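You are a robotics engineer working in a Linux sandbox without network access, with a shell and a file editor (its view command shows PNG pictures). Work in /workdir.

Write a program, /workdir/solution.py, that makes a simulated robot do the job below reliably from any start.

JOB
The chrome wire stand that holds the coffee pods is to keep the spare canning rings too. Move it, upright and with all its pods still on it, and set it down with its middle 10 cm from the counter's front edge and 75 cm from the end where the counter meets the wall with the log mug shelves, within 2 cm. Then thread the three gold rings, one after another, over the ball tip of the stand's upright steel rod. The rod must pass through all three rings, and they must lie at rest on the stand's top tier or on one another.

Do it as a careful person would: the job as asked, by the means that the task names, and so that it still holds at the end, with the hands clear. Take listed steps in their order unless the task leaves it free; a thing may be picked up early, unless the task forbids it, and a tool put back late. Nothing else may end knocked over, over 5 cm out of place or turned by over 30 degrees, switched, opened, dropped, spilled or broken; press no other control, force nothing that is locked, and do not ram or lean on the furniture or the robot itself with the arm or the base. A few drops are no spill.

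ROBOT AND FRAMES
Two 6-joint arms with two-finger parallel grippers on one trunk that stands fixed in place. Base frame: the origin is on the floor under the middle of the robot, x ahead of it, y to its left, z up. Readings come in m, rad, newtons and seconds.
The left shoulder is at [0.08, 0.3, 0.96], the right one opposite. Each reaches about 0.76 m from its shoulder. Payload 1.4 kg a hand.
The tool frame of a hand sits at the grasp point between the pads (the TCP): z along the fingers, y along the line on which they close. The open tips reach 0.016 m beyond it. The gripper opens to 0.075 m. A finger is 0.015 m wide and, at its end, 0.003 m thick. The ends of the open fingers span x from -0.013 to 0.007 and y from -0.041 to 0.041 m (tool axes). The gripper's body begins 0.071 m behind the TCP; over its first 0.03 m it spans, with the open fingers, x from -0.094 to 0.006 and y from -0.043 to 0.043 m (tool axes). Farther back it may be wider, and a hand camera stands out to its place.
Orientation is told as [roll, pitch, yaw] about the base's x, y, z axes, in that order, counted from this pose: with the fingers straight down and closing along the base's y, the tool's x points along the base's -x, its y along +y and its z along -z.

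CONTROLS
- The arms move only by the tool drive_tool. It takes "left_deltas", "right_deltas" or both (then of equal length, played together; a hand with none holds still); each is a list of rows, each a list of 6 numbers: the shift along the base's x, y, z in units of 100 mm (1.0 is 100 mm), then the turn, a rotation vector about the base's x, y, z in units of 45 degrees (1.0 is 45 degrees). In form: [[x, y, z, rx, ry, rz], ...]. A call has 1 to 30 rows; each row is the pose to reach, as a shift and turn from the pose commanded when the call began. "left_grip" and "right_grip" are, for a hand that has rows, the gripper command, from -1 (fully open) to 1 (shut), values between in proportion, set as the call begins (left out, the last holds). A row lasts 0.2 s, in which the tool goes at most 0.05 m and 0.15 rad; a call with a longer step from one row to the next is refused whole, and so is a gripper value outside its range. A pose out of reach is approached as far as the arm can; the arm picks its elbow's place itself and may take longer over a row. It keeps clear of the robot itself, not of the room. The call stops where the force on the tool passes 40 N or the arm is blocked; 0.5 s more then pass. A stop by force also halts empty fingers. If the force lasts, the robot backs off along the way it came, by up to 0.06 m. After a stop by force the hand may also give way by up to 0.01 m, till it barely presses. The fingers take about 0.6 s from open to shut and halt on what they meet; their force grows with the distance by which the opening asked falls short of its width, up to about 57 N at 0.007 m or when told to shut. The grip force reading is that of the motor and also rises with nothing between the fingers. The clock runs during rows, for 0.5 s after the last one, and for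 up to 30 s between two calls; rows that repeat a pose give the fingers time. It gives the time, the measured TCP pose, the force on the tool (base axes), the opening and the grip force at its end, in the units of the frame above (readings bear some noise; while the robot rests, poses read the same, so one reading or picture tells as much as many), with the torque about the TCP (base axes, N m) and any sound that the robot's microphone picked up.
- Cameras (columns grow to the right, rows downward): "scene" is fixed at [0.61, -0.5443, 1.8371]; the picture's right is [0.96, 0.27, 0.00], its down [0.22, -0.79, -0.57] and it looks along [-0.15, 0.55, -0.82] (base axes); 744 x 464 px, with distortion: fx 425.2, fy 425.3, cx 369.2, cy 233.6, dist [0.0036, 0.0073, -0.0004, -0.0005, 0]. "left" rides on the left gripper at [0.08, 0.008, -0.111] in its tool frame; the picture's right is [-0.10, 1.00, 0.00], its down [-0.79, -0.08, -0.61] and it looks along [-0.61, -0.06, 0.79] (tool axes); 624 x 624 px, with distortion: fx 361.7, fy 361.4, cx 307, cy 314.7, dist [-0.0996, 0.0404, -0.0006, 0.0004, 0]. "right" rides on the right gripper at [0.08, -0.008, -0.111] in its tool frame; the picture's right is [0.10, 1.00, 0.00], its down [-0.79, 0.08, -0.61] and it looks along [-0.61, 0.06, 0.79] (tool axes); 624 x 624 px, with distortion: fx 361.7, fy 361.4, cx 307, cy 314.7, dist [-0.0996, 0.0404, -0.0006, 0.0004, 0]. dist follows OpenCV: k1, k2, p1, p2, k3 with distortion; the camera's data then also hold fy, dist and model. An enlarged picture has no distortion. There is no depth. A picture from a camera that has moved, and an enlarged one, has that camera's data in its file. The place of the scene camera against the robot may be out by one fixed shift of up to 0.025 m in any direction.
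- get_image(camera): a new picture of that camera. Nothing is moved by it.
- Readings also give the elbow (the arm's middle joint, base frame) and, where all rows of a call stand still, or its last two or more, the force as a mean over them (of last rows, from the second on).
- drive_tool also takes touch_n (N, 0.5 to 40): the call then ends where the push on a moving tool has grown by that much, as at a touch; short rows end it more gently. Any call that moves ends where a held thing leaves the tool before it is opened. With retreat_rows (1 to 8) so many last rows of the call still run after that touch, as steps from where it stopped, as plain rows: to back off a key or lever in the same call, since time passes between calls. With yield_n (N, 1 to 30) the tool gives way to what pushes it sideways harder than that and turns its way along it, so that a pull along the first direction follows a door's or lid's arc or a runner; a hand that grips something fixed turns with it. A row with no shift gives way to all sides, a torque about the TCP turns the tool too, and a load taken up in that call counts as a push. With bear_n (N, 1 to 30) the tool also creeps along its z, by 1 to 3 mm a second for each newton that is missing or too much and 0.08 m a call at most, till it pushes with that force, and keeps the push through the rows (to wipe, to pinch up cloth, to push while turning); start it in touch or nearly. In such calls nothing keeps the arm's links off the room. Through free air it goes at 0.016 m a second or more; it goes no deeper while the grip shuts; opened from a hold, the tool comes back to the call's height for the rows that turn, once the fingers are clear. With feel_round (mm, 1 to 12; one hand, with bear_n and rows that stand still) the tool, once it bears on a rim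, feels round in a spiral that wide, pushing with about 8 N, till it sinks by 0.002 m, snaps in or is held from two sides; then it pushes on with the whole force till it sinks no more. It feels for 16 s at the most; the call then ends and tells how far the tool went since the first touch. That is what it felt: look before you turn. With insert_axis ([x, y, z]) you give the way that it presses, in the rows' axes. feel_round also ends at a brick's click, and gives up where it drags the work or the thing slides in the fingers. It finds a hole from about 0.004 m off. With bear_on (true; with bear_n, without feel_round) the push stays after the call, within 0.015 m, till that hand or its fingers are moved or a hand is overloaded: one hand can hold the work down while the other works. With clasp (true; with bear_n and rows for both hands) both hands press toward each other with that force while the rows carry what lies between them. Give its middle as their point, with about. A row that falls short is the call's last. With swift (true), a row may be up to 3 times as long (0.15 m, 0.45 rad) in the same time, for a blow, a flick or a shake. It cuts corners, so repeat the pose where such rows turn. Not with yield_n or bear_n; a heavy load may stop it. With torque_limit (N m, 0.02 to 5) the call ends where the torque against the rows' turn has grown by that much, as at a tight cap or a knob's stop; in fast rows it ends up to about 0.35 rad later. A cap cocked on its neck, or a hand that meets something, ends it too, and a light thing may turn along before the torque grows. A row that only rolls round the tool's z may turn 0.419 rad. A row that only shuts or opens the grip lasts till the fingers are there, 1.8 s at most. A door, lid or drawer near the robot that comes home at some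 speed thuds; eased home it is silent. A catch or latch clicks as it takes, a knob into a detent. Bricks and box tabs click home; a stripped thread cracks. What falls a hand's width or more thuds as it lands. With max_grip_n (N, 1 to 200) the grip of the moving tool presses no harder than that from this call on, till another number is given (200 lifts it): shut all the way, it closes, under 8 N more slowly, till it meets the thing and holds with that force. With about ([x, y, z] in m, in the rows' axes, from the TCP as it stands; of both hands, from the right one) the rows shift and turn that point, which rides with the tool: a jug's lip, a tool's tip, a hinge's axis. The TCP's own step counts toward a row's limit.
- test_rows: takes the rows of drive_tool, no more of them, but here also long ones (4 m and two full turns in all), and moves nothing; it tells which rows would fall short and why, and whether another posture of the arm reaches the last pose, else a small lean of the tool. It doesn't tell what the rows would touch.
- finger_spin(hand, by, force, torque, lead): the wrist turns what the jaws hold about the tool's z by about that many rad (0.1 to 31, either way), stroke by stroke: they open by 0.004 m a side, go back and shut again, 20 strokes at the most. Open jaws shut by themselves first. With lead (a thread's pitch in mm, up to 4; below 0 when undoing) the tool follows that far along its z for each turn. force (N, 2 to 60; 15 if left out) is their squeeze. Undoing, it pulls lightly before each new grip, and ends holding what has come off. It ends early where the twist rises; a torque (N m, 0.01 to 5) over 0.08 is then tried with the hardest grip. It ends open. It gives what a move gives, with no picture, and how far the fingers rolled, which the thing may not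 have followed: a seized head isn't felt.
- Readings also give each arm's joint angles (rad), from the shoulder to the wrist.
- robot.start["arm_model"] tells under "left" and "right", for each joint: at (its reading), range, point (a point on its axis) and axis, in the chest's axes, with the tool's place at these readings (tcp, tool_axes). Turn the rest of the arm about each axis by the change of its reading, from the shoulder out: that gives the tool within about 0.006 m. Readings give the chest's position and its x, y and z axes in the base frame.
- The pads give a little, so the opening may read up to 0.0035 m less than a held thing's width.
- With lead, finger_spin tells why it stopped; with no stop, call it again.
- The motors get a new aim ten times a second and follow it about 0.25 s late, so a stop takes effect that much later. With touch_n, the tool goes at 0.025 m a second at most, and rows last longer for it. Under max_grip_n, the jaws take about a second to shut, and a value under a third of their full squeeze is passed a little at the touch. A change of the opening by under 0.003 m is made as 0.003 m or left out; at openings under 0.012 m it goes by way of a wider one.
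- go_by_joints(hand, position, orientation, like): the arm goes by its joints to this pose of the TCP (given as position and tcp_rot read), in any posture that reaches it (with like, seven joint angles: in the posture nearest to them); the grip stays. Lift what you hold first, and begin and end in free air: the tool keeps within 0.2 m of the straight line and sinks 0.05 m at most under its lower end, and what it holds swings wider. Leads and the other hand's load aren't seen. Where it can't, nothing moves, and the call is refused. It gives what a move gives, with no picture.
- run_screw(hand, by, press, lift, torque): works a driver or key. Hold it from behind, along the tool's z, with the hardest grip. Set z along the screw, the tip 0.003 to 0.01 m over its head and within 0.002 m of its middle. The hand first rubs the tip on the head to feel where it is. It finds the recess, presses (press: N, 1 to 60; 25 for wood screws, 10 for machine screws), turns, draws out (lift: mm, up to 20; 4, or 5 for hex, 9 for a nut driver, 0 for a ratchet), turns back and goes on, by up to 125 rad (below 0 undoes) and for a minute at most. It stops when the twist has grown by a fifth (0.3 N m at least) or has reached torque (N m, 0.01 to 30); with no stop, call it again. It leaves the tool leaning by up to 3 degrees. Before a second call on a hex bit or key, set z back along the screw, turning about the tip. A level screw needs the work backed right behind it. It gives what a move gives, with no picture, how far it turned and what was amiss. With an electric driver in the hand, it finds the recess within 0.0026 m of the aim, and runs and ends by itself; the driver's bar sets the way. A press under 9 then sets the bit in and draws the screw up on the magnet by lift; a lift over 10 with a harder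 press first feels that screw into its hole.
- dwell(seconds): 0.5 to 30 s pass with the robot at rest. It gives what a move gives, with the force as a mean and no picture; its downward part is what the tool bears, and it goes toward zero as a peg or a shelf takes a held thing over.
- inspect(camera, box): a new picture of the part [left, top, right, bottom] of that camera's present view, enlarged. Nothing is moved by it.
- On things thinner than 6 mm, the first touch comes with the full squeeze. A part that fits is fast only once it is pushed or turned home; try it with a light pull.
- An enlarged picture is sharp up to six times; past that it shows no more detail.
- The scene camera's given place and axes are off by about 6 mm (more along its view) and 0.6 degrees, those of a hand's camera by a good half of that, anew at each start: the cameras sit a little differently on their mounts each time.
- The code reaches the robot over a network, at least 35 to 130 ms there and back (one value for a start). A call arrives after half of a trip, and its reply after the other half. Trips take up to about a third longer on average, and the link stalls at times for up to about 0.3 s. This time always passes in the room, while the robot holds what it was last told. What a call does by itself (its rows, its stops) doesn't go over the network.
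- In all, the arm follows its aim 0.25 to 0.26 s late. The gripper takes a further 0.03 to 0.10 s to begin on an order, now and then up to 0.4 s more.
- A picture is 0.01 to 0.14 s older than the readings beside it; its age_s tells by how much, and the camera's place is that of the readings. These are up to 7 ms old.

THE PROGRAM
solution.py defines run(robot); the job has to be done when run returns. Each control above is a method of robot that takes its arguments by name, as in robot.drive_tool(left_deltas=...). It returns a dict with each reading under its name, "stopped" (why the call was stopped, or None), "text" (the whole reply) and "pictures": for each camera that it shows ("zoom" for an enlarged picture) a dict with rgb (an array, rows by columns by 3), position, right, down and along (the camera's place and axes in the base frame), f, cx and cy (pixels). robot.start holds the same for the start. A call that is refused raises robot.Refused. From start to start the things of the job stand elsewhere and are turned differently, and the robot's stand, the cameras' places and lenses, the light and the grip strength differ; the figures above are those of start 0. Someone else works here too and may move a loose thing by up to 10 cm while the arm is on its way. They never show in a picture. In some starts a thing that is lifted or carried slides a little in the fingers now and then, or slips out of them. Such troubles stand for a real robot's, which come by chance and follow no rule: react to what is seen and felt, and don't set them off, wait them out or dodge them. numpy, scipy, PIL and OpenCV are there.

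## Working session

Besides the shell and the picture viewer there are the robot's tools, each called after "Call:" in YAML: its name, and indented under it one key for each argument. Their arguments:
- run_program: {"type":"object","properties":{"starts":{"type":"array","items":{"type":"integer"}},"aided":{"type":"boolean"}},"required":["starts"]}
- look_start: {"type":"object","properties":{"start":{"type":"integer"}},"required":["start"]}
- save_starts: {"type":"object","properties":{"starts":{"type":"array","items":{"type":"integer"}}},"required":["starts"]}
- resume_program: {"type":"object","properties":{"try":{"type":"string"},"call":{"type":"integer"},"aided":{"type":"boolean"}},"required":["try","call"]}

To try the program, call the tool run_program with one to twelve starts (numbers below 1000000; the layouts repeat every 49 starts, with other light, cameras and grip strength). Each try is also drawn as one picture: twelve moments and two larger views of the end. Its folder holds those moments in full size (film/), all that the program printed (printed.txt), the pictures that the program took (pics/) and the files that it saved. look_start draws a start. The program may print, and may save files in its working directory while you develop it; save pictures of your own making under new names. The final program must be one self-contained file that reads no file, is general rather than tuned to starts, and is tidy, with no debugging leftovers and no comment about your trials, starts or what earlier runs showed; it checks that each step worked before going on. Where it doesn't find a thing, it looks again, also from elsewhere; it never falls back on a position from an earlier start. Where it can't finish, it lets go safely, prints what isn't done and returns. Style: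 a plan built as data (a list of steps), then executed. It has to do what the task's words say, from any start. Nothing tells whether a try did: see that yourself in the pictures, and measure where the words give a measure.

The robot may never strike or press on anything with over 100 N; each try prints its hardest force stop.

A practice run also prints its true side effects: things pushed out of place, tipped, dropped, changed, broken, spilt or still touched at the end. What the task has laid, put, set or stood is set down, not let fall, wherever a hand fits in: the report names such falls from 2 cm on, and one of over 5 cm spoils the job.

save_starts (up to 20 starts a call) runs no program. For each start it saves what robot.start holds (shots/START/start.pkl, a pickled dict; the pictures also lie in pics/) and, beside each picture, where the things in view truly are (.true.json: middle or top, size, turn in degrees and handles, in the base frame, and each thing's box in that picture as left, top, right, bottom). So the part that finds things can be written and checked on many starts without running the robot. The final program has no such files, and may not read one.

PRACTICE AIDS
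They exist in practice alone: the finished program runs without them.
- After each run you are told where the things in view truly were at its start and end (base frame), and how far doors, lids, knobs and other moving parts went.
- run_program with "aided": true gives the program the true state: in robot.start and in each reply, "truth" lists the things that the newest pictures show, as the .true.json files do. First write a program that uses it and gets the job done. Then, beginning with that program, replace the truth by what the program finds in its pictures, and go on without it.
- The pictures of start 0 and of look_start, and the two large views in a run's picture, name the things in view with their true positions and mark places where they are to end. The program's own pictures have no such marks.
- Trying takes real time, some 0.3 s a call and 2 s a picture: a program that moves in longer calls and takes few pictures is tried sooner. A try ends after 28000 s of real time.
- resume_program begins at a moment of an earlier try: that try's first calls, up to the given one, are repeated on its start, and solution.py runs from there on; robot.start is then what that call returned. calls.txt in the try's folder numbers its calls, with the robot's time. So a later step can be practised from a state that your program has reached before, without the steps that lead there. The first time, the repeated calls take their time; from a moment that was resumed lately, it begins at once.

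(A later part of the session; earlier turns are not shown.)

```bash
cd /workdir/dev; sed -n 1,360p src/e_job.py
```

```text
# ---------------------------------------------------------------------------- grasps

ROD_GRIP_HEIGHT, STAND_LIFT, STAND_WEIGHT = 0.203, 0.030, 4.8
RING_GAP, RING_TILT, RING_LIFT = 0.04, 45, 0.032
OVER_BALL = BALL_HEIGHT + BALL_RADIUS + 0.034
STAND_MATCH, TIP_MATCH, RING_MATCH, HELD_MATCH = 0.34, 0.4, 0.48, 0.38

StandGrasp = namedtuple("StandGrasp", "arm tilt yaw height", defaults=[ROD_GRIP_HEIGHT])
RingGrasp = namedtuple("RingGrasp", "arm side yaw")   # side: +1 pinches the ring's left wall, -1 its right one


def at_rod(stand, grasp, back):
    """The level hand, this far short of its grip on the rod. From afar it looks down on the stand."""
    grip = stand.place + grasp.height * stand.axes[:, 2] - back * heading(grasp.yaw)
    return Spot(grip, 45, grasp.yaw) if back > 0.15 else Spot(grip, grasp.tilt, grasp.yaw, 2)


def at_wall_of(ring, grasp, above):
    """The hand this far above the pinch on a ring's wall, where the fingertips all but touch the counter."""
    shift = grasp.side * 0.0335 * heading(grasp.yaw + 90) - 0.008 * heading(grasp.yaw) + (0.0065 + above) * UP
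    return Spot(ring.place + shift, RING_TILT, grasp.yaw, 8 + 100 * above)


def way_to_ring(ring, grasp):
    hover = at_wall_of(ring, grasp, 0.04)
    gate = Spot(hover.point + 0.05 * UP - 0.12 * heading(grasp.yaw), 35, grasp.yaw)
    return [grasp.arm.ready, gate, hover]


def in_hand_at(spot, thing):
    """How a thing would lie in a hand that takes it at a spot."""
    axes = hand_axes(spot.tilt, spot.yaw)
    return thing._replace(place=(thing.place - spot.point) @ axes, axes=axes.T @ thing.axes)


def lean_of(thing):
    return float(np.degrees(np.arccos(min(thing.axes[2, 2], 1.0))))


def upright(place):
    return Sighting(place, LEVEL, 1.0)


def rested(thing, eye, z, middle):
    """A thing seen from afar, slid along the line of sight to the height z if it seems to stand flat there."""
    if lean_of(thing) > 4 or abs(thing.place[2] - z) > 0.012:
        return thing
    sight = thing.place + middle * UP - eye
    return thing._replace(place=thing.place + sight * (z - thing.place[2]) / sight[2], axes=LEVEL)


# ---------------------------------------------------------------------------- job

class Job:
    """The actions of the plan and their checks."""

    def __init__(self, robot):
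        self.left, self.right = self.arms = Arm(robot, "left"), Arm(robot, "right")
        self.scene = Camera(robot, "scene")
        self.room = Room()
        self.drawn_back = self.levelled = self.lined_up = self.surveyed = self.stack_seen = False
        self.usual_shift = ZERO   # between the arms' readings and the scene camera
        self.held = {}   # arm: the thing in its hand, in the tool frame
        self.pods = 0    # the most that have shown on the stand since it was last set down
        self.attempts = []   # the grasps tried since a ring was last brought to its place, and where

    # Finding things.

    def search(self, find):
        """Let find use the scene camera, then the hands' cameras from several places, until it succeeds."""
        if find(self.scene):
            return True
        for arm in self.arms:
            inward = -np.sign(arm.base[1])
            lookouts = [Spot(at_height(arm.base + 0.25 * heading(swing), 1.12), 20, swing) for swing in (35 * inward, 0)]
            arm.go(arm.ready)
            found = any(arm.try_go(spot) and (find(self.scene) or find(arm.camera)) for spot in lookouts)
            arm.go(arm.ready, arm.home)
            if found:
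                return True
        return False

    def see_stand(self, camera):
        """The stand as a camera sees it: near its last place, or else anywhere along the counter."""
        areas = [(np.array([0.65, y, COUNTER_Z]), 0.2) for y in (0.45, 0.15, -0.15, -0.45)]
        lean = 0.06 if camera.arm else 0.02
        if self.room.stand:
            areas.insert(0, (self.room.stand.place, 0.05))
        for middle, spread in areas:
            view = camera.look(middle + 0.125 * UP, spread + 0.1)
            seen = locate(view, stand_outline, middle, np.array([spread, spread, 0.02]), lean)
            if seen.score < STAND_MATCH:
                seen = locate(view, stand_outline, middle, np.array([spread, spread, 0.02]), 0.2)
            if seen.score > 0.8 * STAND_MATCH and spread > 0.1:
                view = camera.look(seen.place + 0.125 * UP, 0.15)
                seen = locate(view, stand_outline, seen.place, np.full(3, 0.015), 0.03, seen.axes)
            if seen.score > STAND_MATCH:
                return seen, view
        return None, None

    def see_rings(self, camera, whole):
        found = []
        for place in ring_candidates(whole):
            view = camera.look(place, 0.07)
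            seen = locate(view, ring_outline, place, np.array([0.025, 0.025, 0.025]), 0.06 if camera.arm else 0.02)
            golden = ring_evidence(view, seen.place[None])[0]
            if seen.score > RING_MATCH and golden > 0.6 and all(apart(seen.place, o.place) > 0.04 for o in found):
                found.append(seen)
            if len(found) == RING_COUNT:
                break
        return found

    def find_stand(self):
        def find(camera):
            seen, view = self.see_stand(camera)
            if seen:
                self.room.stand = rested(seen, view.eye, COUNTER_Z, 0.125)
                self.pods = max(self.pods, count_pods(view, seen))
            return seen is not None

        if not self.search(find):
            raise Trouble("the stand is nowhere to be seen")
        return self.room.stand

    def look_at_pods(self):
        def find(camera):
            seen, view = self.see_stand(camera)
            self.pods = max(self.pods, count_pods(view, seen) if seen else 0)
            return self.pods >= POD_COUNT

        self.search(find)

    def stand_has_moved(self):
        """Whether the scene camera shows the stand away from its last place; the new place is noted."""
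        last = self.room.stand.place
        view = self.scene.look(last + 0.125 * UP, 0.23)
        if match(view, stand_outline, last) > STAND_MATCH:
            return False
        seen = locate(view, stand_outline, last, np.array([0.12, 0.12, 0.01]), 0.02)
        if seen.score < STAND_MATCH or apart(seen.place, last) < 0.015:
            return False
        self.room.stand = rested(seen, view.eye, COUNTER_Z, 0.125)
        return True

    def survey(self):
        """Look anew where the stand, the canister and the loose rings are."""
        room = self.room
        room.rings = []

        def find(camera):
            whole = camera.look()
            if camera is self.scene:
                seen = locate(whole, canister_outline, np.array([0.7, 0.05, COUNTER_Z]), np.array([0.2, 0.25, 0.005]))
                room.canister = seen if seen.score > 0.55 else room.canister
            for seen in self.see_rings(camera, whole):
                ring = rested(seen, whole.eye, COUNTER_Z + RING_HEIGHT / 2, 0)
                if all(apart(ring.place, other.place) > 0.05 for other in room.rings):
                    room.rings.append(ring)
            return len(room.rings) + room.threaded >= RING_COUNT

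        self.find_stand()
        self.search(find)
        self.stack_seen &= len(room.rings) + room.threaded == RING_COUNT
        self.surveyed = True

    def level_scene_camera(self):
        """Tell the counter's plane by the seeming sizes of the things on it."""
        stand, _ = self.see_stand(self.scene)
        things = [(ring, COUNTER_Z + RING_HEIGHT / 2) for ring in self.see_rings(self.scene, self.scene.look())]
        things += [(stand, COUNTER_Z)] * (2 if stand else 0)
        if not things:
            raise Trouble("the scene camera shows neither the stand nor a ring")
        self.scene.level(*zip(*things))
        self.room.stand, self.levelled = stand, True

    def see_corner(self, camera):
        """Measure where the front edge meets the wall, and keep the clearest measurement."""
        edge = find_front_edge(self.scene.look()) or find_front_edge(camera.look())
        if edge is None:
            return False
        along = unit(edge[0] - edge[1])
        near = edge[1] - 0.1 * along
        corner, score = find_wall(camera.look(near + 0.13 * np.cross(UP, along), 0.2), near, along)
        if score > self.room.corner_score:
            self.room.corner, self.room.corner_score = corner, score
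            self.room.axes = np.c_[np.cross(UP, along), along, UP]
        return self.room.corner is not None

    def find_corner(self):
        self.search(self.see_corner)

    def sight(self, arm, outline, thing, size, spread, lean):
        """A thing at rest as a hand sees it. Its known height and lean tell how the hand truly lies."""
        is_ring = outline is ring_outline
        middle = thing.place if is_ring else thing.place + 0.125 * UP
        view = arm.camera.look(middle, size + spread)
        seen = locate(view, outline, thing.place, np.array([spread, spread, min(0.7 * spread, 0.03)]), lean, thing.axes)
        if seen.score < (RING_MATCH if is_ring else STAND_MATCH) or is_ring and ring_evidence(view, seen.place[None])[0] < 0.55:
            raise Trouble(f"the {arm.side} hand does not see the thing where it was")
        if np.linalg.norm(np.cross(seen.axes[:, 2], thing.axes[:, 2])) > 0.15 or abs(seen.place - thing.place)[2] > 0.045:
            raise Trouble(f"the thing before the {arm.side} hand does not lie as it did")
        seen_in_hand = arm.into_hand(seen)
        arm.align(seen.axes[:, 2], thing.axes[:, 2])
        arm.shift = arm.shift + (thing.place - arm.out_of_hand(seen_in_hand).place) * UP
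        return thing._replace(place=arm.out_of_hand(seen_in_hand).place, score=seen.score)

    def orient(self, arm, size, spread, lean):
        """Let a hand tell from the stand how it lies against the room."""
        seen = self.sight(arm, stand_outline, self.room.stand, size, spread, lean)
        arm.shift = arm.shift + self.room.stand.place - seen.place

    def orient_by_ball(self, arm):
        """The same from close over the stand. The ball mirrors its surroundings, so only its direction counts."""
        foot = self.room.stand.place
        view = arm.camera.look(foot + (BALL_HEIGHT - 0.015) * UP, 0.05)
        seen = locate(view, tip_outline, foot, np.full(3, 0.018))
        expected, found = (place + BALL_HEIGHT * UP - view.eye for place in (foot, seen.place))
        miss = expected - unit(found) * np.linalg.norm(expected)
        if seen.score < TIP_MATCH or np.linalg.norm(miss) > 0.02:
            raise Trouble("the ball is not where it was")
        arm.shift = arm.shift + miss

    def line_up(self):
        """Bring the arms into line with the scene camera, by a hand's look at the stand."""
        stand = self.find_stand()
        arm = min(self.arms, key=lambda arm: apart(arm.base, stand.place))
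        arm.go(arm.ready, at_rod(stand, StandGrasp(arm, 45, arm.bearing(stand.place) + 15), 0.22))
        by_hand = self.sight(arm, stand_outline, stand, 0.13, 0.08, 0.1)
        by_scene, view = self.see_stand(self.scene)
        self.room.stand = rested(by_scene, view.eye, COUNTER_Z, 0.125) if by_scene else stand
        if apart(self.room.stand.place, by_hand.place) > 0.06:
            raise Trouble("the cameras disagree on where the stand is")
        self.left.shift = self.right.shift = self.usual_shift = arm.shift + self.room.stand.place - by_hand.place
        self.lined_up = True
        self.withdraw(arm)

    # Getting out of the way.

    def draw_back(self):
        for arm in self.arms:
            now = arm.spot()
            arm.go(now._replace(point=np.array([min(now.point[0], 0.35), now.point[1], 0.97])), arm.home)
            arm.anchor()
        self.drawn_back = self.hands_clear()

    def hands_clear(self):
        return not self.held and all(arm.is_home for arm in self.arms)

    def withdraw(self, arm):
        """Take an empty hand home, backwards or over whatever is in the way."""
        now = arm.spot()
        if arm.is_home:
            return
        back = -np.clip(apart(now.point, arm.base) - 0.3, 0, 0.14) * heading(now.yaw)
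        rises = (0, 0.03, 0.1, 0.2) if arm.gap > 0.06 else (0.035, 0.1, 0.2)   # half-open fingers may be astride a ring
        ways = [[moved(now, rise * UP), moved(now, rise * UP + back), arm.ready, arm.home] for rise in rises]
        way = safest(ways, lambda way: self.room.risk(arm, [now, *way], arm.gap))[0] if self.room.corner is not None else None
        arm.go(*(way or ways[0]), load=0)
        arm.anchor()

    def let_go(self):
        """Set down whatever a hand still holds, take both hands home, and forget how they seemed to lie."""
        for arm in self.arms:
            outline, held = self.held.get(arm, (None, None))
            if outline is stand_outline and arm.gap > 0.002:
                self.lower_stand(arm, held, at_height(arm.spot(held.place).point, COUNTER_Z))
                self.release_stand(arm)
            elif self.lined_up and not arm.is_home:
                self.stand_has_moved()
                if outline is ring_outline and arm.gap > 0.002:
                    self.put_ring_aside(arm, held)
            self.held.pop(arm, None)
            self.withdraw(arm)
            arm.skew, arm.shift = LEVEL, self.usual_shift

    # Moving the stand.

    def way_with_stand(self, grasp, held, target):
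        """The safest way for the stand's foot, just over the counter, and its risk."""
        room, arm, start = self.room, grasp.arm, self.room.stand.place
        (depth, here), (_, there) = room.measures(start)[:2], room.measures(target)[:2]
        lead = np.clip(there - here, -0.2, 0.2) / 2

        def way(lane, first):
            places = [room.on_counter(lane, here + first), room.on_counter(lane, there - lead), target]
            return [Spot(at_height(place, COUNTER_Z + STAND_LIFT), grasp.tilt, arm.bearing(place) + 5, 3) for place in places]

        lifted = Spot(at_height(start, COUNTER_Z + STAND_LIFT), grasp.tilt, grasp.yaw, 3)
        ways = [way(lane, first) for lane in (0.085, 0.06, 0.13) for first in (lead, lead / 3)]
        if arm.reach(ways[0][-1]._replace(leeway=1), held.place, arm.q) is None:
            return None, np.inf
        return safest(ways, lambda way: room.risk(arm, [lifted, *way], 0.008, room.stand, held, STAND_SPHERES), 0.6)

    def stand_targets(self):
        """The goal, and then free places on the way from which the other hand can take the stand on."""
        room = self.room
        stages = [room.on_counter(depth, FROM_WALL - short)
                  for depth in (0.09, 0.13, 0.065) for short in (0.05, 0.035, 0.08, 0.12, 0.16, 0.2, 0.25, 0.3, 0.02)]
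        return [room.goal, *(place for place in stages
                             if self.is_free(place, BASE_RADIUS) and apart(place, room.stand.place) > 0.03)]

    def plan_stand(self):
        """The safest grasp that takes the stand to the best target that can be reached, or None."""
        room, stand = self.room, self.room.stand
        arms = sorted(self.arms, key=lambda arm: apart(arm.base, stand.place))
        height = ROD_GRIP_HEIGHT if room.threaded < 2 else BALL_HEIGHT
        grasps = [StandGrasp(arm, tilt, arm.bearing(stand.place) + swing, height)
                  for arm in arms for tilt in (85, 90) for swing in (10, 20, 0, 30, -10)]

        @cache
        def pick_risk(grasp):
            way = [grasp.arm.ready, *(at_rod(stand, grasp, back) for back in (0.2, 0.12, 0))]
            return room.risk(grasp.arm, way, FULL_GAP, stand)

        def risk(grasp, target):
            if pick_risk(grasp) == np.inf:
                return np.inf
            held = in_hand_at(at_rod(stand, grasp, 0), stand)
            return pick_risk(grasp) + self.way_with_stand(grasp, held, target)[1]

        plans = (safest(grasps, lambda grasp: risk(grasp, target), 0.7)[0] for target in self.stand_targets())
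        return next((grasp for grasp in plans if grasp), None)

    def take_stand(self, grasp):
        """Close in on the rod, looking at each stage, and shut the fingers on it."""
        arm, room = grasp.arm, self.room
        arm.set_gap(FULL_GAP)
        arm.go(arm.ready, at_rod(room.stand, grasp, 0.2))
        for back in (0.12, 0.06, 0, 0, 0):
            before, spread = room.stand, 0.04 if back > 0.05 else 0.025
            room.stand = self.sight(arm, stand_outline, before, 0.13, spread, 3 * spread)
            if apart(room.stand.place, before.place) > spread:
                raise Trouble("the stand has been moved")
            spot = at_rod(room.stand, grasp, back)
            if np.linalg.norm(spot.point - arm.spot().point) < 0.004:
                break
            arm.go(spot, stride=0.03 if back else 0.015, within=0.01 if back else 0.003)
        held = arm.into_hand(room.stand)
        arm.set_gap(0)
        if not 0.004 < arm.gap < (0.012 if grasp.height < BALL_HEIGHT else 0.026):
            arm.set_gap(FULL_GAP)
            raise Trouble("the fingers did not close on the rod")
        held = held._replace(place=held.place - [0, (held.place + grasp.height * held.axes[:, 2])[1], 0])
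        self.held[arm] = (stand_outline, held)
        return held

    def see_held_stand(self, arm):
        """Check that the stand still hangs in the hand, and tell how. The hand's skew takes up its lean."""
        held = self.held[arm][1]
        if arm.gap < 0.004:
            raise Trouble("the stand has slipped out of the fingers")
        guess = arm.out_of_hand(held)
        for camera in (self.scene, arm.camera):
            view = camera.look(guess.place + 0.125 * UP, 0.17)
            for lean in (0.04, 0.2):
                seen = locate(view, stand_outline, guess.place, np.full(3, 0.02 + 0.1 * lean), lean, guess.axes)
                if seen.score > STAND_MATCH:
                    arm.align(guess.axes[:, 2], seen.axes[:, 2])
                    self.held[arm] = (stand_outline, arm.into_hand(seen))
                    return self.held[arm][1]
```

```bash
cd /workdir/dev; sed -n 360,700p src/e_job.py; cat src/dbg.py; cat build.sh; cat tr.sh
```

```text
                    return self.held[arm][1]
        raise Trouble("the stand is not to be seen in the hand")

    def lower_stand(self, arm, held, place):
        """Bring the stand's foot to the counter, then let the counter take its weight."""
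        for height, stride, load in ((0.003, 0.01, arm.load), (-0.005, 0.0015, 0)):
            spot = arm.spot(held.place)._replace(point=place + height * UP)
            arm.try_go(spot, rider=held.place, stride=stride, load=load)

    def release_stand(self, arm):
        foot = arm.spot(self.held[arm][1].place).point
        if foot[2] > COUNTER_Z + 0.012:
            raise Trouble("the stand does not come down on the counter")
        arm.set_gap(FULL_GAP)
        del self.held[arm]
        self.room.stand, self.pods = upright(at_height(foot, COUNTER_Z)), 0

    def carry_stand(self, grasp, spots):
        """Lift the stand and carry it through the spots, minding its height and lean at each."""
        arm = grasp.arm
        foot, height = self.held[arm][1].place, COUNTER_Z + STAND_LIFT
        now = arm.spot(foot)
        lifted = now._replace(point=at_height(now.point, height))
        arm.go(lifted, rider=foot, stride=0.008, load=STAND_WEIGHT)
        for _ in range(2):
            if arm.gap > 0.004 and arm.spot(foot).point[2] < height - STAND_LIFT / 2:
                arm.go(lifted, rider=foot, load=arm.weigh(height, foot))
        for spot in spots:
            if apart(arm.spot(foot).point, spot.point) > 0.02:
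                load = arm.weigh(height, foot)
                foot = self.see_held_stand(arm).place
                now = arm.spot(foot)
                level = Spot(at_height(now.point, height), spot.tilt, now.yaw)
                arm.go(level, spot._replace(leeway=10), rider=foot, stride=0.028, load=load)

    def place_stand(self, grasp, target):
        """Set the held stand down on the target, lifting it again if it lands askew."""
        arm = grasp.arm
        over = Spot(target + 0.8 * STAND_LIFT * UP, grasp.tilt, arm.spot().yaw, 10)
        for tries_left in (2, 1, 0):
            for _ in range(3):
                held = self.see_held_stand(arm)
                if np.linalg.norm((arm.out_of_hand(held).place - over.point) * [1, 1, 0.3]) < 0.005:
                    break
                arm.go(over, rider=held.place, stride=0.015)
            load = arm.load
            self.lower_stand(arm, held, target)
            landed = arm.out_of_hand(self.see_held_stand(arm))
            if not tries_left or apart(landed.place, target) < 0.007 and landed.place[2] < COUNTER_Z + 0.008:
                break
            arm.go(over, rider=self.held[arm][1].place, stride=0.006, load=load)
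        self.release_stand(arm)

    def is_free(self, place, radius, without=None):
        others = [(ring, RING_RADIUS) for ring in self.room.rings] + [(self.room.canister, CANISTER_RADIUS)]
        return all(apart(place, thing.place) > radius + size + 0.008
                   for thing, size in others if thing is not None and thing is not without)

    def move_stand(self):
        room = self.room
        self.surveyed = False
        nearest = min(room.rings, key=lambda ring: apart(ring.place, room.goal), default=None)
        in_the_way = nearest and apart(nearest.place, room.goal) < BASE_RADIUS + RING_RADIUS + 0.006
        grasp = None if in_the_way else self.plan_stand()
        if grasp is None and nearest:
            return self.shift_ring(nearest)
        if grasp is None:
            raise Trouble("there is no clear way for the stand")
        arm = grasp.arm
        held = self.take_stand(grasp)
        ways = (self.way_with_stand(grasp, held, target)[0] for target in self.stand_targets())
        way = next((way for way in ways if way), None)
        if way is None:
            raise Trouble("there is no clear way for the stand")
        skew = arm.skew
        try:
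            self.carry_stand(grasp, way)
            self.place_stand(grasp, at_height(way[-1].point, COUNTER_Z))
        finally:
            arm.skew = skew
        self.withdraw(arm)
        self.see_corner(self.scene)

    def stand_in_place(self):
        stand = self.room.stand
        return apart(stand.place, self.room.goal) < (0.014 if self.stack_seen else 0.009) and lean_of(stand) < 3

    # Taking and shifting rings.

    def ring_grasps(self, arm, ring):
        """Grasps in order of liking: square on, and by the wall that faces away from the stand."""
        away = 1 if arm.bearing(ring.place) > arm.bearing(self.room.stand.place) else -1
        return [RingGrasp(arm, side, arm.bearing(ring.place) + 3 * side + swing)
                for swing in (0, -12, 12, -24, 24, -36, 36, -48, 48) for side in (away, -away)]

    def pick_risk(self, ring, grasp):
        """The risk of the way to a ring, and more for a hand and a grasp that have already failed there."""
        failed = sum(0.3 + 0.6 * (tried.side == grasp.side and abs(tried.yaw - grasp.yaw) < 6)
                     for tried, place in self.attempts if tried.arm is grasp.arm and apart(place, ring.place) < 0.02)
        return failed + self.room.risk(grasp.arm, [*way_to_ring(ring, grasp), at_wall_of(ring, grasp, 0)], RING_GAP, ring)

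    def way_to_rod(self, ring, grasp, held):
        """The safest way for a lifted ring to above the ball, low for as long as can be, and its risk."""
        arm, stand = grasp.arm, self.room.stand.place
        bearing = arm.bearing(stand)
        lifted = Spot(ring.place + RING_LIFT * UP, RING_TILT, grasp.yaw)
        above = Spot(stand + OVER_BALL * UP, RING_TILT, bearing + 4 * grasp.side)
        flank = 1 if arm.bearing(ring.place) > bearing else -1
        beside = [stand + far * heading(bearing + flank * swing) for far in (0.16, 0.2) for swing in (75, 90)]
        rises = [Spot(at_height(place, lifted.point[2]), RING_TILT, arm.bearing(place) + 3 * grasp.side) for place in beside]
        ways = [[rise, rise._replace(point=at_height(rise.point, above.point[2])), above] for rise in [*rises, lifted]]
        return safest(ways, lambda way: self.room.risk(arm, [lifted, *way], 0.005, ring, held, RING_SPHERES), 0.4)

    def plan_threading(self, ring):
        """The right hand's safest grasp for threading a ring, and its risk."""
        def risk(grasp):
            value = self.pick_risk(ring, grasp)
            if value < np.inf:
                value += self.way_to_rod(ring, grasp, in_hand_at(at_wall_of(ring, grasp, 0), ring))[1]
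            return value

        return safest(self.ring_grasps(self.right, ring), risk, 0.45)

    def way_with_ring(self, ring, grasp, held, place):
        """The safest way for a lifted ring down to a place on the counter, and its risk."""
        room, arm = self.room, grasp.arm
        lifted = Spot(ring.place + RING_LIFT * UP, RING_TILT, grasp.yaw)
        front = room.on_counter(0.07, room.measures((ring.place + place) / 2)[1])
        ways = []
        for swing in (0, -15, 15):
            down = Spot(place, RING_TILT, arm.bearing(place) + 3 * grasp.side + swing, 4)
            over = moved(down, RING_LIFT * UP)._replace(leeway=10)
            ways += [[over, down], [over._replace(point=at_height(front, over.point[2])), over, down]]
        return safest(ways, lambda way: room.risk(arm, [lifted, *way], RING_GAP, ring, held, RING_SPHERES), 0.5)

    def handy_places(self, ring):
        """Free places beside the goal from which the right hand can thread a ring, the nearest first."""
        room = self.room
        places = [room.on_counter(depth, FROM_WALL + aside) + RING_HEIGHT / 2 * UP
                  for aside in (-0.19, -0.23, -0.16, 0.19, 0.24) for depth in (0.08, 0.12, 0.06)]
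        return [place for place in places if self.is_free(place, RING_RADIUS + 0.02, ring) and apart(place, ring.place) > 0.03]

    def take_ring(self, ring, grasp):
        """Hover over the ring until it is seen to lie right, pinch its wall and lift it."""
        arm, room = grasp.arm, self.room
        self.attempts.append((grasp, ring.place))
        arm.set_gap(RING_GAP)
        arm.go(*way_to_ring(ring, grasp))
        seen = ring
        for _ in range(4):
            seen = self.sight(arm, ring_outline, seen, 0.06, 0.03, 0.06)
            if apart(seen.place, ring.place) > 0.03:
                raise Trouble("the ring has been moved")
            hover = at_wall_of(seen, grasp, 0.025)
            if np.linalg.norm(hover.point - arm.spot().point) < 0.006:
                break
            arm.go(hover, stride=0.015, within=0.004)
        arm.go(at_wall_of(seen, grasp, 0), stride=0.007, within=0.004)
        held = arm.into_hand(seen)
        arm.set_gap(0)
        if not 0.002 < arm.gap < 0.014:
            arm.set_gap(RING_GAP)
            raise Trouble("the fingers did not close on the ring's wall")
        self.held[arm] = (ring_outline, held._replace(place=held.place * [1, 0, 1] - [0, grasp.side * 0.0335, 0]))
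        room.rings = [other for other in room.rings if other is not ring]
        arm.go(moved(arm.spot(), RING_LIFT * UP), stride=0.011)
        return self.see_held_ring(arm)

    def see_held_ring(self, arm):
        """Check that the ring is still in the hand, and tell how it lies there."""
        if arm.gap < 0.002:
            raise Trouble("the ring has slipped out of the fingers")
        guess = arm.out_of_hand(self.held[arm][1])
        view = arm.camera.look(guess.place, 0.07)
        seen = guess._replace(score=0.0)
        for spread, lean in ((0.004, 0.06), (0.008, 0.25), (0.02, 0.3)):
            wider = locate(view, ring_outline, guess.place, np.full(3, spread), lean, guess.axes)
            seen = wider if wider.score > seen.score + 0.08 else seen
            if seen.score > 1.5 * HELD_MATCH:
                break
        if seen.score < HELD_MATCH:
            raise Trouble("the ring is not to be seen in the hand")
        self.held[arm] = (ring_outline, arm.into_hand(seen))
        return self.held[arm][1]

    def lay_ring(self, arm, held, spot):
        """Lower the held ring until it lies at a spot, and lift the opened fingers off it."""
        pitch = np.degrees(np.arctan2(held.axes[2, 2], -held.axes[0, 2]))
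        flat = spot._replace(tilt=np.clip(90 + pitch, 30, 50), leeway=20)
        arm.try_go(moved(flat, 0.012 * UP), moved(flat, -0.002 * UP), rider=held.place, stride=0.005)
        if arm.spot(held.place).point[2] > spot.point[2] + 0.016:
            raise Trouble("the ring does not come down")
        del self.held[arm]
        arm.set_gap(0.02)
        now = arm.spot()
        arm.go(moved(now, 0.025 * UP), moved(now, 0.04 * UP - 0.05 * heading(now.yaw)), stride=0.009)

    def put_ring_aside(self, arm, held):
        """Lay the held ring on a free place of the counter, or on the stack if it is on the rod."""
        room, now = self.room, arm.spot(held.place)
        if apart(now.point, room.stand.place) < RING_HOLE and now.point[2] < COUNTER_Z + BALL_HEIGHT:
            return self.lay_ring(arm, held, now._replace(point=self.next_seat()))
        places = [at_height(now.point, COUNTER_Z + RING_HEIGHT / 2), *self.handy_places(upright(now.point))]
        ways = [[Spot(at_height(place, z), RING_TILT, arm.bearing(place)) for z in (now.point[2], place[2] + 0.02)]
                for place in places if room.measures(place)[0] > 0.05 and self.is_free(place, RING_RADIUS)]
        way = safest(ways, lambda way: room.risk(arm, [now, *way], 0.02, None, held, RING_SPHERES), 1.0)[0] or ways[-1]
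        arm.go(*way, rider=held.place, stride=0.02)
        self.lay_ring(arm, held, moved(way[-1], -0.02 * UP))

    def shift_ring(self, ring):
        """Lay a ring where the right hand can thread it from."""
        room = self.room
        others, room.rings = room.rings, [other for other in room.rings if other is not ring]
        places = self.handy_places(ring)
        grasps = [grasp for arm in self.arms for grasp in self.ring_grasps(arm, ring)]
        best, _ = safest(places, lambda place: self.plan_threading(upright(place))[1], 0.6)
        room.rings = others
        for place in places if best is None else [best, *places]:
            def risk(grasp):
                value = self.pick_risk(ring, grasp)
                if value < np.inf:
                    value += self.way_with_ring(ring, grasp, in_hand_at(at_wall_of(ring, grasp, 0), ring), place)[1]
                return value

            grasp, _ = safest(grasps, risk, 0.55)
            if grasp:
                break
        else:
            raise Trouble("neither hand has a clear way to a ring")
        arm = grasp.arm
        way, _ = self.way_with_ring(ring, grasp, in_hand_at(at_wall_of(ring, grasp, 0), ring), place)
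        held = self.take_ring(ring, grasp)
        arm.go(*way[:-1], rider=held.place, stride=0.02)
        self.lay_ring(arm, self.see_held_ring(arm), way[-1])
        room.rings.append(upright(place))
        self.attempts.clear()
        self.withdraw(arm)

    # Threading.

    def next_seat(self):
        """Where the next ring's middle is to come to rest: on the tier, or squarely on the last ring."""
        room = self.room
        share = min(1.0, 0.008 / (apart(room.top_ring, ZERO) + 1e-9))
        return room.stand.place + at_height(share * room.top_ring, TIER_HEIGHT + (room.threaded + 0.5) * RING_HEIGHT)

    def look_at_stack(self):
        """Let the right hand see the stand, and count the rings round its rod by the height of the top one."""
        arm, room = self.right, self.room
        bearing = arm.bearing(room.stand.place)
        lookout = Spot(room.stand.place - 0.14 * heading(bearing) + 0.25 * UP, 42, bearing)
        arm.set_gap(FULL_GAP)
        arm.go(*([arm.ready] if arm.is_home else []), lookout)
        self.orient(arm, 0.12, 0.035, 0.1)
        seats = [room.stand.place + (TIER_HEIGHT + (below + 0.5) * RING_HEIGHT) * UP for below in range(RING_COUNT)]
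        view = arm.camera.look(seats[1], 0.085)
        fits = [locate(view, ring_outline, seat, np.array([0.025, 0.025, 0.008]), 0.15) for seat in seats]
        top = max(fits, key=lambda seen: seen.score * (apart(seen.place, room.stand.place) < RING_HOLE))
        room.threaded, room.top_ring = 0, ZERO
        if top.score > RING_MATCH and apart(top.place, room.stand.place) < RING_HOLE:
            room.top_ring = top.place - room.stand.place
            room.threaded = 1 + int(np.argmin([abs(seat - top.place)[2] for seat in seats]))
        self.stack_seen = True
        self.withdraw(arm)

    def thread(self, ring, grasp):
        arm, room = grasp.arm, self.room
        way, _ = self.way_to_rod(ring, grasp, in_hand_at(at_wall_of(ring, grasp, 0), ring))
        held = self.take_ring(ring, grasp)
        arm.go(way[0], rider=held.place, stride=0.02)
        held = self.see_held_ring(arm)
        if self.stand_has_moved():
            raise Trouble("the stand has been moved")
        arm.go(*way[1:], rider=held.place, stride=0.025)
        above = way[-1]
        for _ in range(3):
            held = self.see_held_ring(arm)
            self.orient_by_ball(arm)
            if apart(arm.spot(held.place).point, above.point) < 0.006:
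                break
            arm.go(above, rider=held.place, stride=0.012, within=0.003)
        else:
            raise Trouble("the ring will not stay over the ball")
        through = above._replace(point=at_height(above.point, self.next_seat()[2] + 0.02))
        self.stack_seen = False
        arm.go(above, through, rider=held.place, stride=0.012)
        held = self.see_held_ring(arm)
        self.orient(arm, 0.2, 0.012, 0.03)
        if np.linalg.norm(arm.spot(held.place).point - through.point) > 0.02:
            raise Trouble("the ring has not gone down over the rod")
        self.lay_ring(arm, held, through._replace(point=self.next_seat()))
        self.attempts.clear()
        self.look_at_stack()

    def thread_next_ring(self):
        room = self.room
        self.surveyed = False
        if not room.rings:
            raise Trouble("no loose ring is to be seen")
        rings = sorted(room.rings, key=lambda ring: apart(ring.place, room.stand.place))
        for ring in rings:
            grasp, risk = self.plan_threading(ring)
            if risk < 1.2:
                return self.thread(ring, grasp)
        self.shift_ring(rings[0])


# ---------------------------------------------------------------------------- plan

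Step = namedtuple("Step", "what action check tries")

PLAN = [
    Step("draw the hands back", Job.draw_back, lambda job: job.drawn_back, 2),
    Step("have the hands empty and clear", Job.let_go, Job.hands_clear, 25),
    Step("level the scene camera", Job.level_scene_camera, lambda job: job.levelled, 2),
    Step("find where the counter's front edge meets the wall", Job.find_corner, lambda job: job.room.corner is not None, 2),
    Step("line the arms up with the scene camera", Job.line_up, lambda job: job.lined_up, 3),
    Step("see where the stand and the rings are", Job.survey, lambda job: job.surveyed, 30),
    Step("set the stand down at its new place", Job.move_stand, Job.stand_in_place, 8),
    Step("look at the rod from close by", Job.look_at_stack, lambda job: job.stack_seen, 12),
    *(Step(f"thread ring {number}", Job.thread_next_ring, lambda job, number=number: job.room.threaded >= number, 7)
      for number in range(1, RING_COUNT + 1)),
    Step("see all the pods on the stand", Job.look_at_pods, lambda job: job.pods >= POD_COUNT, 1),
]


def run(robot):
    """Always take the first step whose check does not hold, so that what has come undone is done again."""
    job, tries = Job(robot), Counter()
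    while step := next((step for step in PLAN if not step.check(job)), None):
        tries[step] += 1
        if tries[step] > step.tries:
            print("Not done:", "; ".join(later.what for later in PLAN[PLAN.index(step):]))
            return
        try:
            step.action(job)
        except (Trouble, robot.Refused) as trouble:
            print(f"{step.what}: {trouble}")
            job.surveyed = False
    print("Done: the stand is at its new place with the three rings on its rod.")


class Spy:
    def __init__(s, robot):
        s.r = robot; s.start = robot.start; s.Refused = robot.Refused; s.log = []; s.n = 0; s.out = open('trace.txt', 'w')
        s.state = {k: v for k, v in robot.start.items() if k not in ('pictures', 'truth', 'text')}
        s.truth = robot.start.get('truth'); s.known = {}; s.cmd = {}
        s.log.append(dict(cam='start', state=dict(s.state), truth=s.truth, pics={c: {k: v for k, v in p.items() if k != 'rgb'} for c, p in robot.start['pictures'].items()}))
        s.state.pop('arm_model')
    def say(s, *a): print(*a, file=s.out, flush=True)
    def where(s):
        import sys
        f = sys._getframe(); n = []
        while f:
            if isinstance(f.f_locals.get('self'), Job) and f.f_code.co_name[0] != '<': n.append(f.f_code.co_name)
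            f = f.f_back
        return n
    def __getattr__(s, name):
        def call(**kw):
            r = getattr(s.r, name)(**kw); s.n += 1; w = s.where() or ['']
            s.state.update({k: v for k, v in r.items() if k not in ('pictures', 'truth', 'text')})
            if r.get('pictures'):
                s.truth = r.get('truth')
                p = dict(list(r['pictures'].values())[0]); p['rgb'] = cv2.imencode('.webp', p['rgb'][:, :, ::-1], [cv2.IMWRITE_WEBP_QUALITY, 95])[1]
                s.log.append(dict(cam=kw['camera'], box=kw.get('box'), tag='<'.join(w[:2]), pic=p, truth=s.truth, state=dict(s.state), call=s.n, extra={'marks': [], 'fits': []}))
                tr = [(o['name'][:5], o['centre'], o['tilt']) for o in s.truth or [] if o['name'] in ('pod stand', 'canning ring')]
                new = [t for t in tr if str(t) not in s.known]
                s.known.update({str(t): 1 for t in tr})
                s.say(f"[{s.n}] PIC {len(s.log)-1} {kw['camera']} {s.log[-1]['tag']}", new or '')
            elif name == 'go_by_joints':
                s.cmd[kw['hand']] = (np.array(kw['position']), Rotation.from_euler('xyz', kw['orientation']).as_matrix() @ FINGERS_DOWN)
                h = kw['hand']; a = Rotation.from_euler('xyz', r[h + '_tcp_rot']).as_matrix() @ FINGERS_DOWN
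                if r['stopped']: s.say(f"[{s.n}] joints STOP", r['stopped'])
                elif 'stand' in w[0] and w[0] != 'take_stand': s.say(f"[{s.n}] j {w[0]} {(np.array(r[h+'_position'])*1000).round().astype(int)} t{np.degrees(np.arctan2(-a[2,0],-a[2,2])):.0f} g{r[h+'_finger_gap']*1000:.1f} m{np.linalg.norm(np.array(kw['position']) - r[h + '_position']) * 1000:.0f}")
            elif name == 'drive_tool':
                h = 'left' if 'left_deltas' in kw else 'right'
                extra = [l for l in r['text'].split('\n') if not l.startswith(('left_', 'right_', 'chest', 'time', 'left joints', 'right joints', 'stops so far', 'stopped in'))]
                a = Rotation.from_euler('xyz', r[h + '_tcp_rot']).as_matrix() @ FINGERS_DOWN
                row = np.array(kw[h + '_deltas'][-1]); c = s.cmd.get(h, (np.array(r[h + '_position']), a)); c = (c[0] + 0.1 * row[:3], turn(row[3:] * np.pi / 4) @ c[1])
                miss = f"m{np.linalg.norm(c[0] - r[h + '_position']) * 1000:.0f}/{np.degrees(np.linalg.norm(rotvec_of(c[1] @ a.T))):.0f}"
                import sys
                arm = sys._getframe(1).f_locals.get('self')
                if isinstance(arm, Arm) and arm.load:
                    qm = arm.solve(np.array(r[h + '_position']), a, arm.q)[0]; miss += f" w{(arm.solve(*c, qm)[0] - qm)[3]:.3f} L{arm.load:.1f}"
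                s.cmd[h] = (np.array(r[h + '_position']), a) if r['stopped'] else c
                s.say(f"[{s.n}] t={r['time_s']} {w[0]} {h[0]} n={len(kw[h+'_deltas'])} {(np.array(r[h+'_position'])*1000).round().astype(int)} t{np.degrees(np.arctan2(-a[2,0],-a[2,2])):.0f} y{np.degrees(np.arctan2(-a[0,1],a[1,1])):.0f} g{r[h+'_finger_gap']*1000:.1f} F{np.round(r[h+'_contact_force']).astype(int)} {miss}", ('STOP ' + r['stopped'][11:70]) if r['stopped'] else '', extra or '')
            return r
        return call


_locate = locate
def locate(view, outline, guess, spread, lean=0.0, axes=LEVEL):
    s = _locate(view, outline, guess, spread, lean, axes); e = SPY.log[-1]
    e['extra']['marks'].append((view.project(placed(outline, view, s.place, s.axes)[0]).astype(np.float32), (255, 255, 0) if not e['extra']['marks'] else (255, 0, 255)))
    e['extra']['fits'].append((outline.__name__, guess, spread, lean, axes, tuple(s))); e['extra']['pose'] = (view.eye, view.axes)
    name = {'stand_outline': 'pod stand', 'tip_outline': 'pod stand', 'ring_outline': 'canning ring', 'canister_outline': 'creamer canister'}[outline.__name__]
    c = s.place + (0 if name == 'canning ring' else 0.125 * s.axes[:, 2])
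    T = [np.array(o['centre']) for o in SPY.truth or [] if o['name'] == name]
    err = ((c - min(T, key=lambda q: np.linalg.norm(q - c))) * 1000).round().astype(int) if T else ''
    SPY.say(f"     {outline.__name__[:5]} {s.score:.2f} {(s.place*1000).round().astype(int)} d{((s.place-guess)*1000).round().astype(int)} lean{np.degrees(s.axes[:2,2]).round(1)} err{err}")
    return s


_find_wall = find_wall
def find_wall(view, near, along):
    r = _find_wall(view, near, along); SPY.say('     WALL', (r[0] * 1000).round(), along.round(3), round(r[1], 2)); SPY.log[-1]['extra']['pose'] = (view.eye, view.axes)
    SPY.log[-1]['extra']['marks'].append((view.project(np.vstack([line(r[0] + TRIM_DEPTH * along + z * UP, r[0] + TRIM_DEPTH * along + z * UP + .26 * np.cross(UP, along), 30) for z in TRIM_HEIGHTS] + [line(r[0], r[0] + .4 * along, 40)])[:, :3]), (255, 255, 0)))
    return r


_count_pods = count_pods
def count_pods(view, stand):
    n = _count_pods(view, stand); SPY.say('     PODS', n); return n


_run = run
def run(robot):
    import pickle, builtins, time
    global SPY, print
    SPY = Spy(robot); t0 = time.process_time()
    def print(*a, **k):
        builtins.print(*a, **k)
        if 'file' not in k: SPY.say('!!!', *a)
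    np.set_printoptions(precision=4, suppress=True, linewidth=200)
    try: _run(SPY)
    finally:
        SPY.say('END calls', SPY.n, 'pics', len(SPY.log), 'cpu', round(time.process_time() - t0))
        pickle.dump(SPY.log, open('log.pkl', 'wb'))
cd /workdir/dev/src; cat a_head.py b_vision.py c_arm.py d_room.py e_job.py > ../final.py; cat ../final.py dbg.py > ../../solution.py; python3 -c "import ast;ast.parse(open('/workdir/solution.py').read())"
#!/bin/sh
# compact trace: joins fit lines to their picture, leaves out scene surveys
python3 - "$@" <<'P'
import sys,re
L=open('/workdir/runs/'+sys.argv[1]+'/trace.txt').read().split('\n'); a=int(sys.argv[2]) if len(sys.argv)>2 else 0; b=int(sys.argv[3]) if len(sys.argv)>3 else 9999
out=[]
for l in L:
    if l.startswith('     '): out[-1]+=' |'+re.sub(r' +',' ',l)
    else: out.append(l)
n=0
for l in out:
    m=re.match(r'\[(\d+)\]',l); n=int(m.group(1)) if m else n
    if not a<=n<=b: continue
    if len(sys.argv)<5 and re.search(r'PIC \d+ scene (see_rings|find|level|see_stand)',l) and '[(' not in l: continue
    print(re.sub(r' +',' ',l).replace('[ ','[').replace("('canni', ","(R").replace("('pod s', ","(S")[:230])
P
```

```bash
cd /workdir/dev; cat t35.py; echo ------; cat t36.py; echo -----; cat vt.py; cat sub.py; ls ../runs | tail -20
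```

```text
import pickle,glob,cv2,numpy as np,sys
exec(open('src/a_head.py').read()+open('src/b_vision.py').read())
np.set_printoptions(precision=0,suppress=True,linewidth=200)
seqs=pickle.load(open('heldset.pkl','rb')); HELD_MATCH=0.38
def V(o):
    p=dict(o['pic']); p['rgb']=cv2.imdecode(p['rgb'],1)[:,:,::-1]; return View(p,*o['pose'])
def pinch(s,tcp):
    x,y,z=(tcp-s.place)@s.axes; return np.hypot(np.hypot(x,y)-RING_RADIUS+RING_WALL/2,z)
mode=sys.argv[1]
for q in seqs:
    out=[]; held=None
    for o in q:
        v=V(o); H,tcp=o['H'],o['tcp']
        g=Sighting(*o['guess'],0) if held is None else Sighting(tcp+H@held.place,H@held.axes,0)
        m=match(v,ring_outline,g.place,g.axes); seen=g._replace(score=m if mode=='keep' else 0); lv='-'
        for k,(spread,lean) in enumerate(((0.004,0.06),(0.008,0.25),(0.02,0.3))):
            if seen.score>1.5*HELD_MATCH and (k or held is not None): break
            w=locate(v,ring_outline,g.place,np.full(3,spread),lean,g.axes)
            if w.score>seen.score+0.08 and (mode=='old' or pinch(w,tcp)<0.015): seen=w; lv=k
        new=Sighting((seen.place-tcp)@H,H.T@seen.axes,seen.score)
        T=min(o['truth'],key=lambda t:np.linalg.norm(t['centre']-seen.place)) if o['truth'] else dict(tilt=-1)
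        tilt=np.degrees(np.arccos(min(1,abs(seen.axes[2,2]))))
        out.append(f"{m:.2f}>{seen.score:.2f}L{lv} "+(f"{new.place*1000}" if held is None else f"d{np.linalg.norm(new.place-held.place)*1000:.0f}")+f" p{pinch(seen,tcp)*1000:.0f} t{tilt-T['tilt']:+.0f}")
        held=new
    print(q[0]['run'][:3]+q[0]['run'][9:],q[0]['i'],' | '.join(out),flush=True)
------
from vt import *
L=load('030_start35'); ims=[]
for i in (93,116):
    e=L[i]; v=View(pic(e),*e['extra']['pose']); base=np.array([.598,-.194,.91]) if i==93 else np.array([.598,-.193,.91])
    for n in (2,1):
        seat=base+(TIER_HEIGHT+(n+.5)*RING_HEIGHT)*UP
        for ln in (0.15,0.5):
            s=locate(v,ring_outline,seat,np.array([.025,.025,.008]),ln); print(i,n,ln,round(s.score,2),(s.place-seat)*1000,lean(s)); ims.append(draw(v,[(ring_outline,s)],370))
save(ims,4)
-----
import pickle,sys,time,glob,numpy as np,cv2
np.set_printoptions(precision=1,suppress=True,linewidth=200)
exec(open('/workdir/dev/src/a_head.py').read()+open('/workdir/dev/src/b_vision.py').read())
def load(run): return pickle.load(open(f'/workdir/runs/{run}/log.pkl','rb'))
def pic(e):
    p=dict(e['pic'])
    if p['rgb'].ndim<3: p['rgb']=cv2.imdecode(p['rgb'],1)[:,:,::-1]
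    return p
def view(e):
    p=pic(e); return View(p,np.array(p['position']),camera_axes(p))
def truth(e,n): return [np.array(o['centre']) for o in e['truth'] or [] if o['name']==n]
def draw(v,items,S=500,flip=False,crop=True):
    im=np.ascontiguousarray(v.rgb.astype(np.uint8)[:,:,::-1]); U=[v.project(placed(o,v,s.place,s.axes)[0]) for o,s in items]; A=np.vstack(U); A=A[v.shows(A)] if v.shows(A).any() else np.array([[0,0],v.size])
    c=(A.min(0)+A.max(0))/2; h=(A.max(0)-A.min(0)).max()*.58+5
    if not crop: c=v.size/2; h=v.size.max()/2
    k=S/2/h*(-1 if flip else 1); M=np.array([[k,0,S/2-k*c[0]],[0,k,S/2-k*c[1]]]); im=cv2.warpAffine(im,M,(S,S),flags=cv2.INTER_CUBIC)
    for u in U:
        for q in u@M[:,:2].T+M[:,2]:
            if abs(q).max()<5000: cv2.circle(im,tuple(np.round(q*16).astype(int)),14,(255,255,0),-1,cv2.LINE_AA,4)
    return im
def save(ims,n,name='m.png'):
    while len(ims)%n: ims.append(ims[0]*0)
    cv2.imwrite('/workdir/dev/'+name,np.vstack([np.hstack(ims[k:k+n]) for k in range(0,len(ims),n)]))
def lean(s): return np.degrees(s.axes[:2,2])
def sub(p,*pairs):
    p='/workdir/dev/src/'+p; s=open(p).read()
    for a,b in pairs:
        if isinstance(a,tuple):
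            i=s.index(a[0]); j=s.index(a[1],i); s=s[:i]+b+s[j:]
        else:
            assert s.count(a)==1,(a,s.count(a)); s=s.replace(a,b)
    open(p,'w').write(s)
020_start33
021_start33
022_start22
022_start3
022_start33
022_start35
023_start33
024_start33
025_start33
026_start28
026_start31
026_start33
026_start35
027_start35
028_start35
029_start35
030_start21
030_start31
030_start33
030_start35
```

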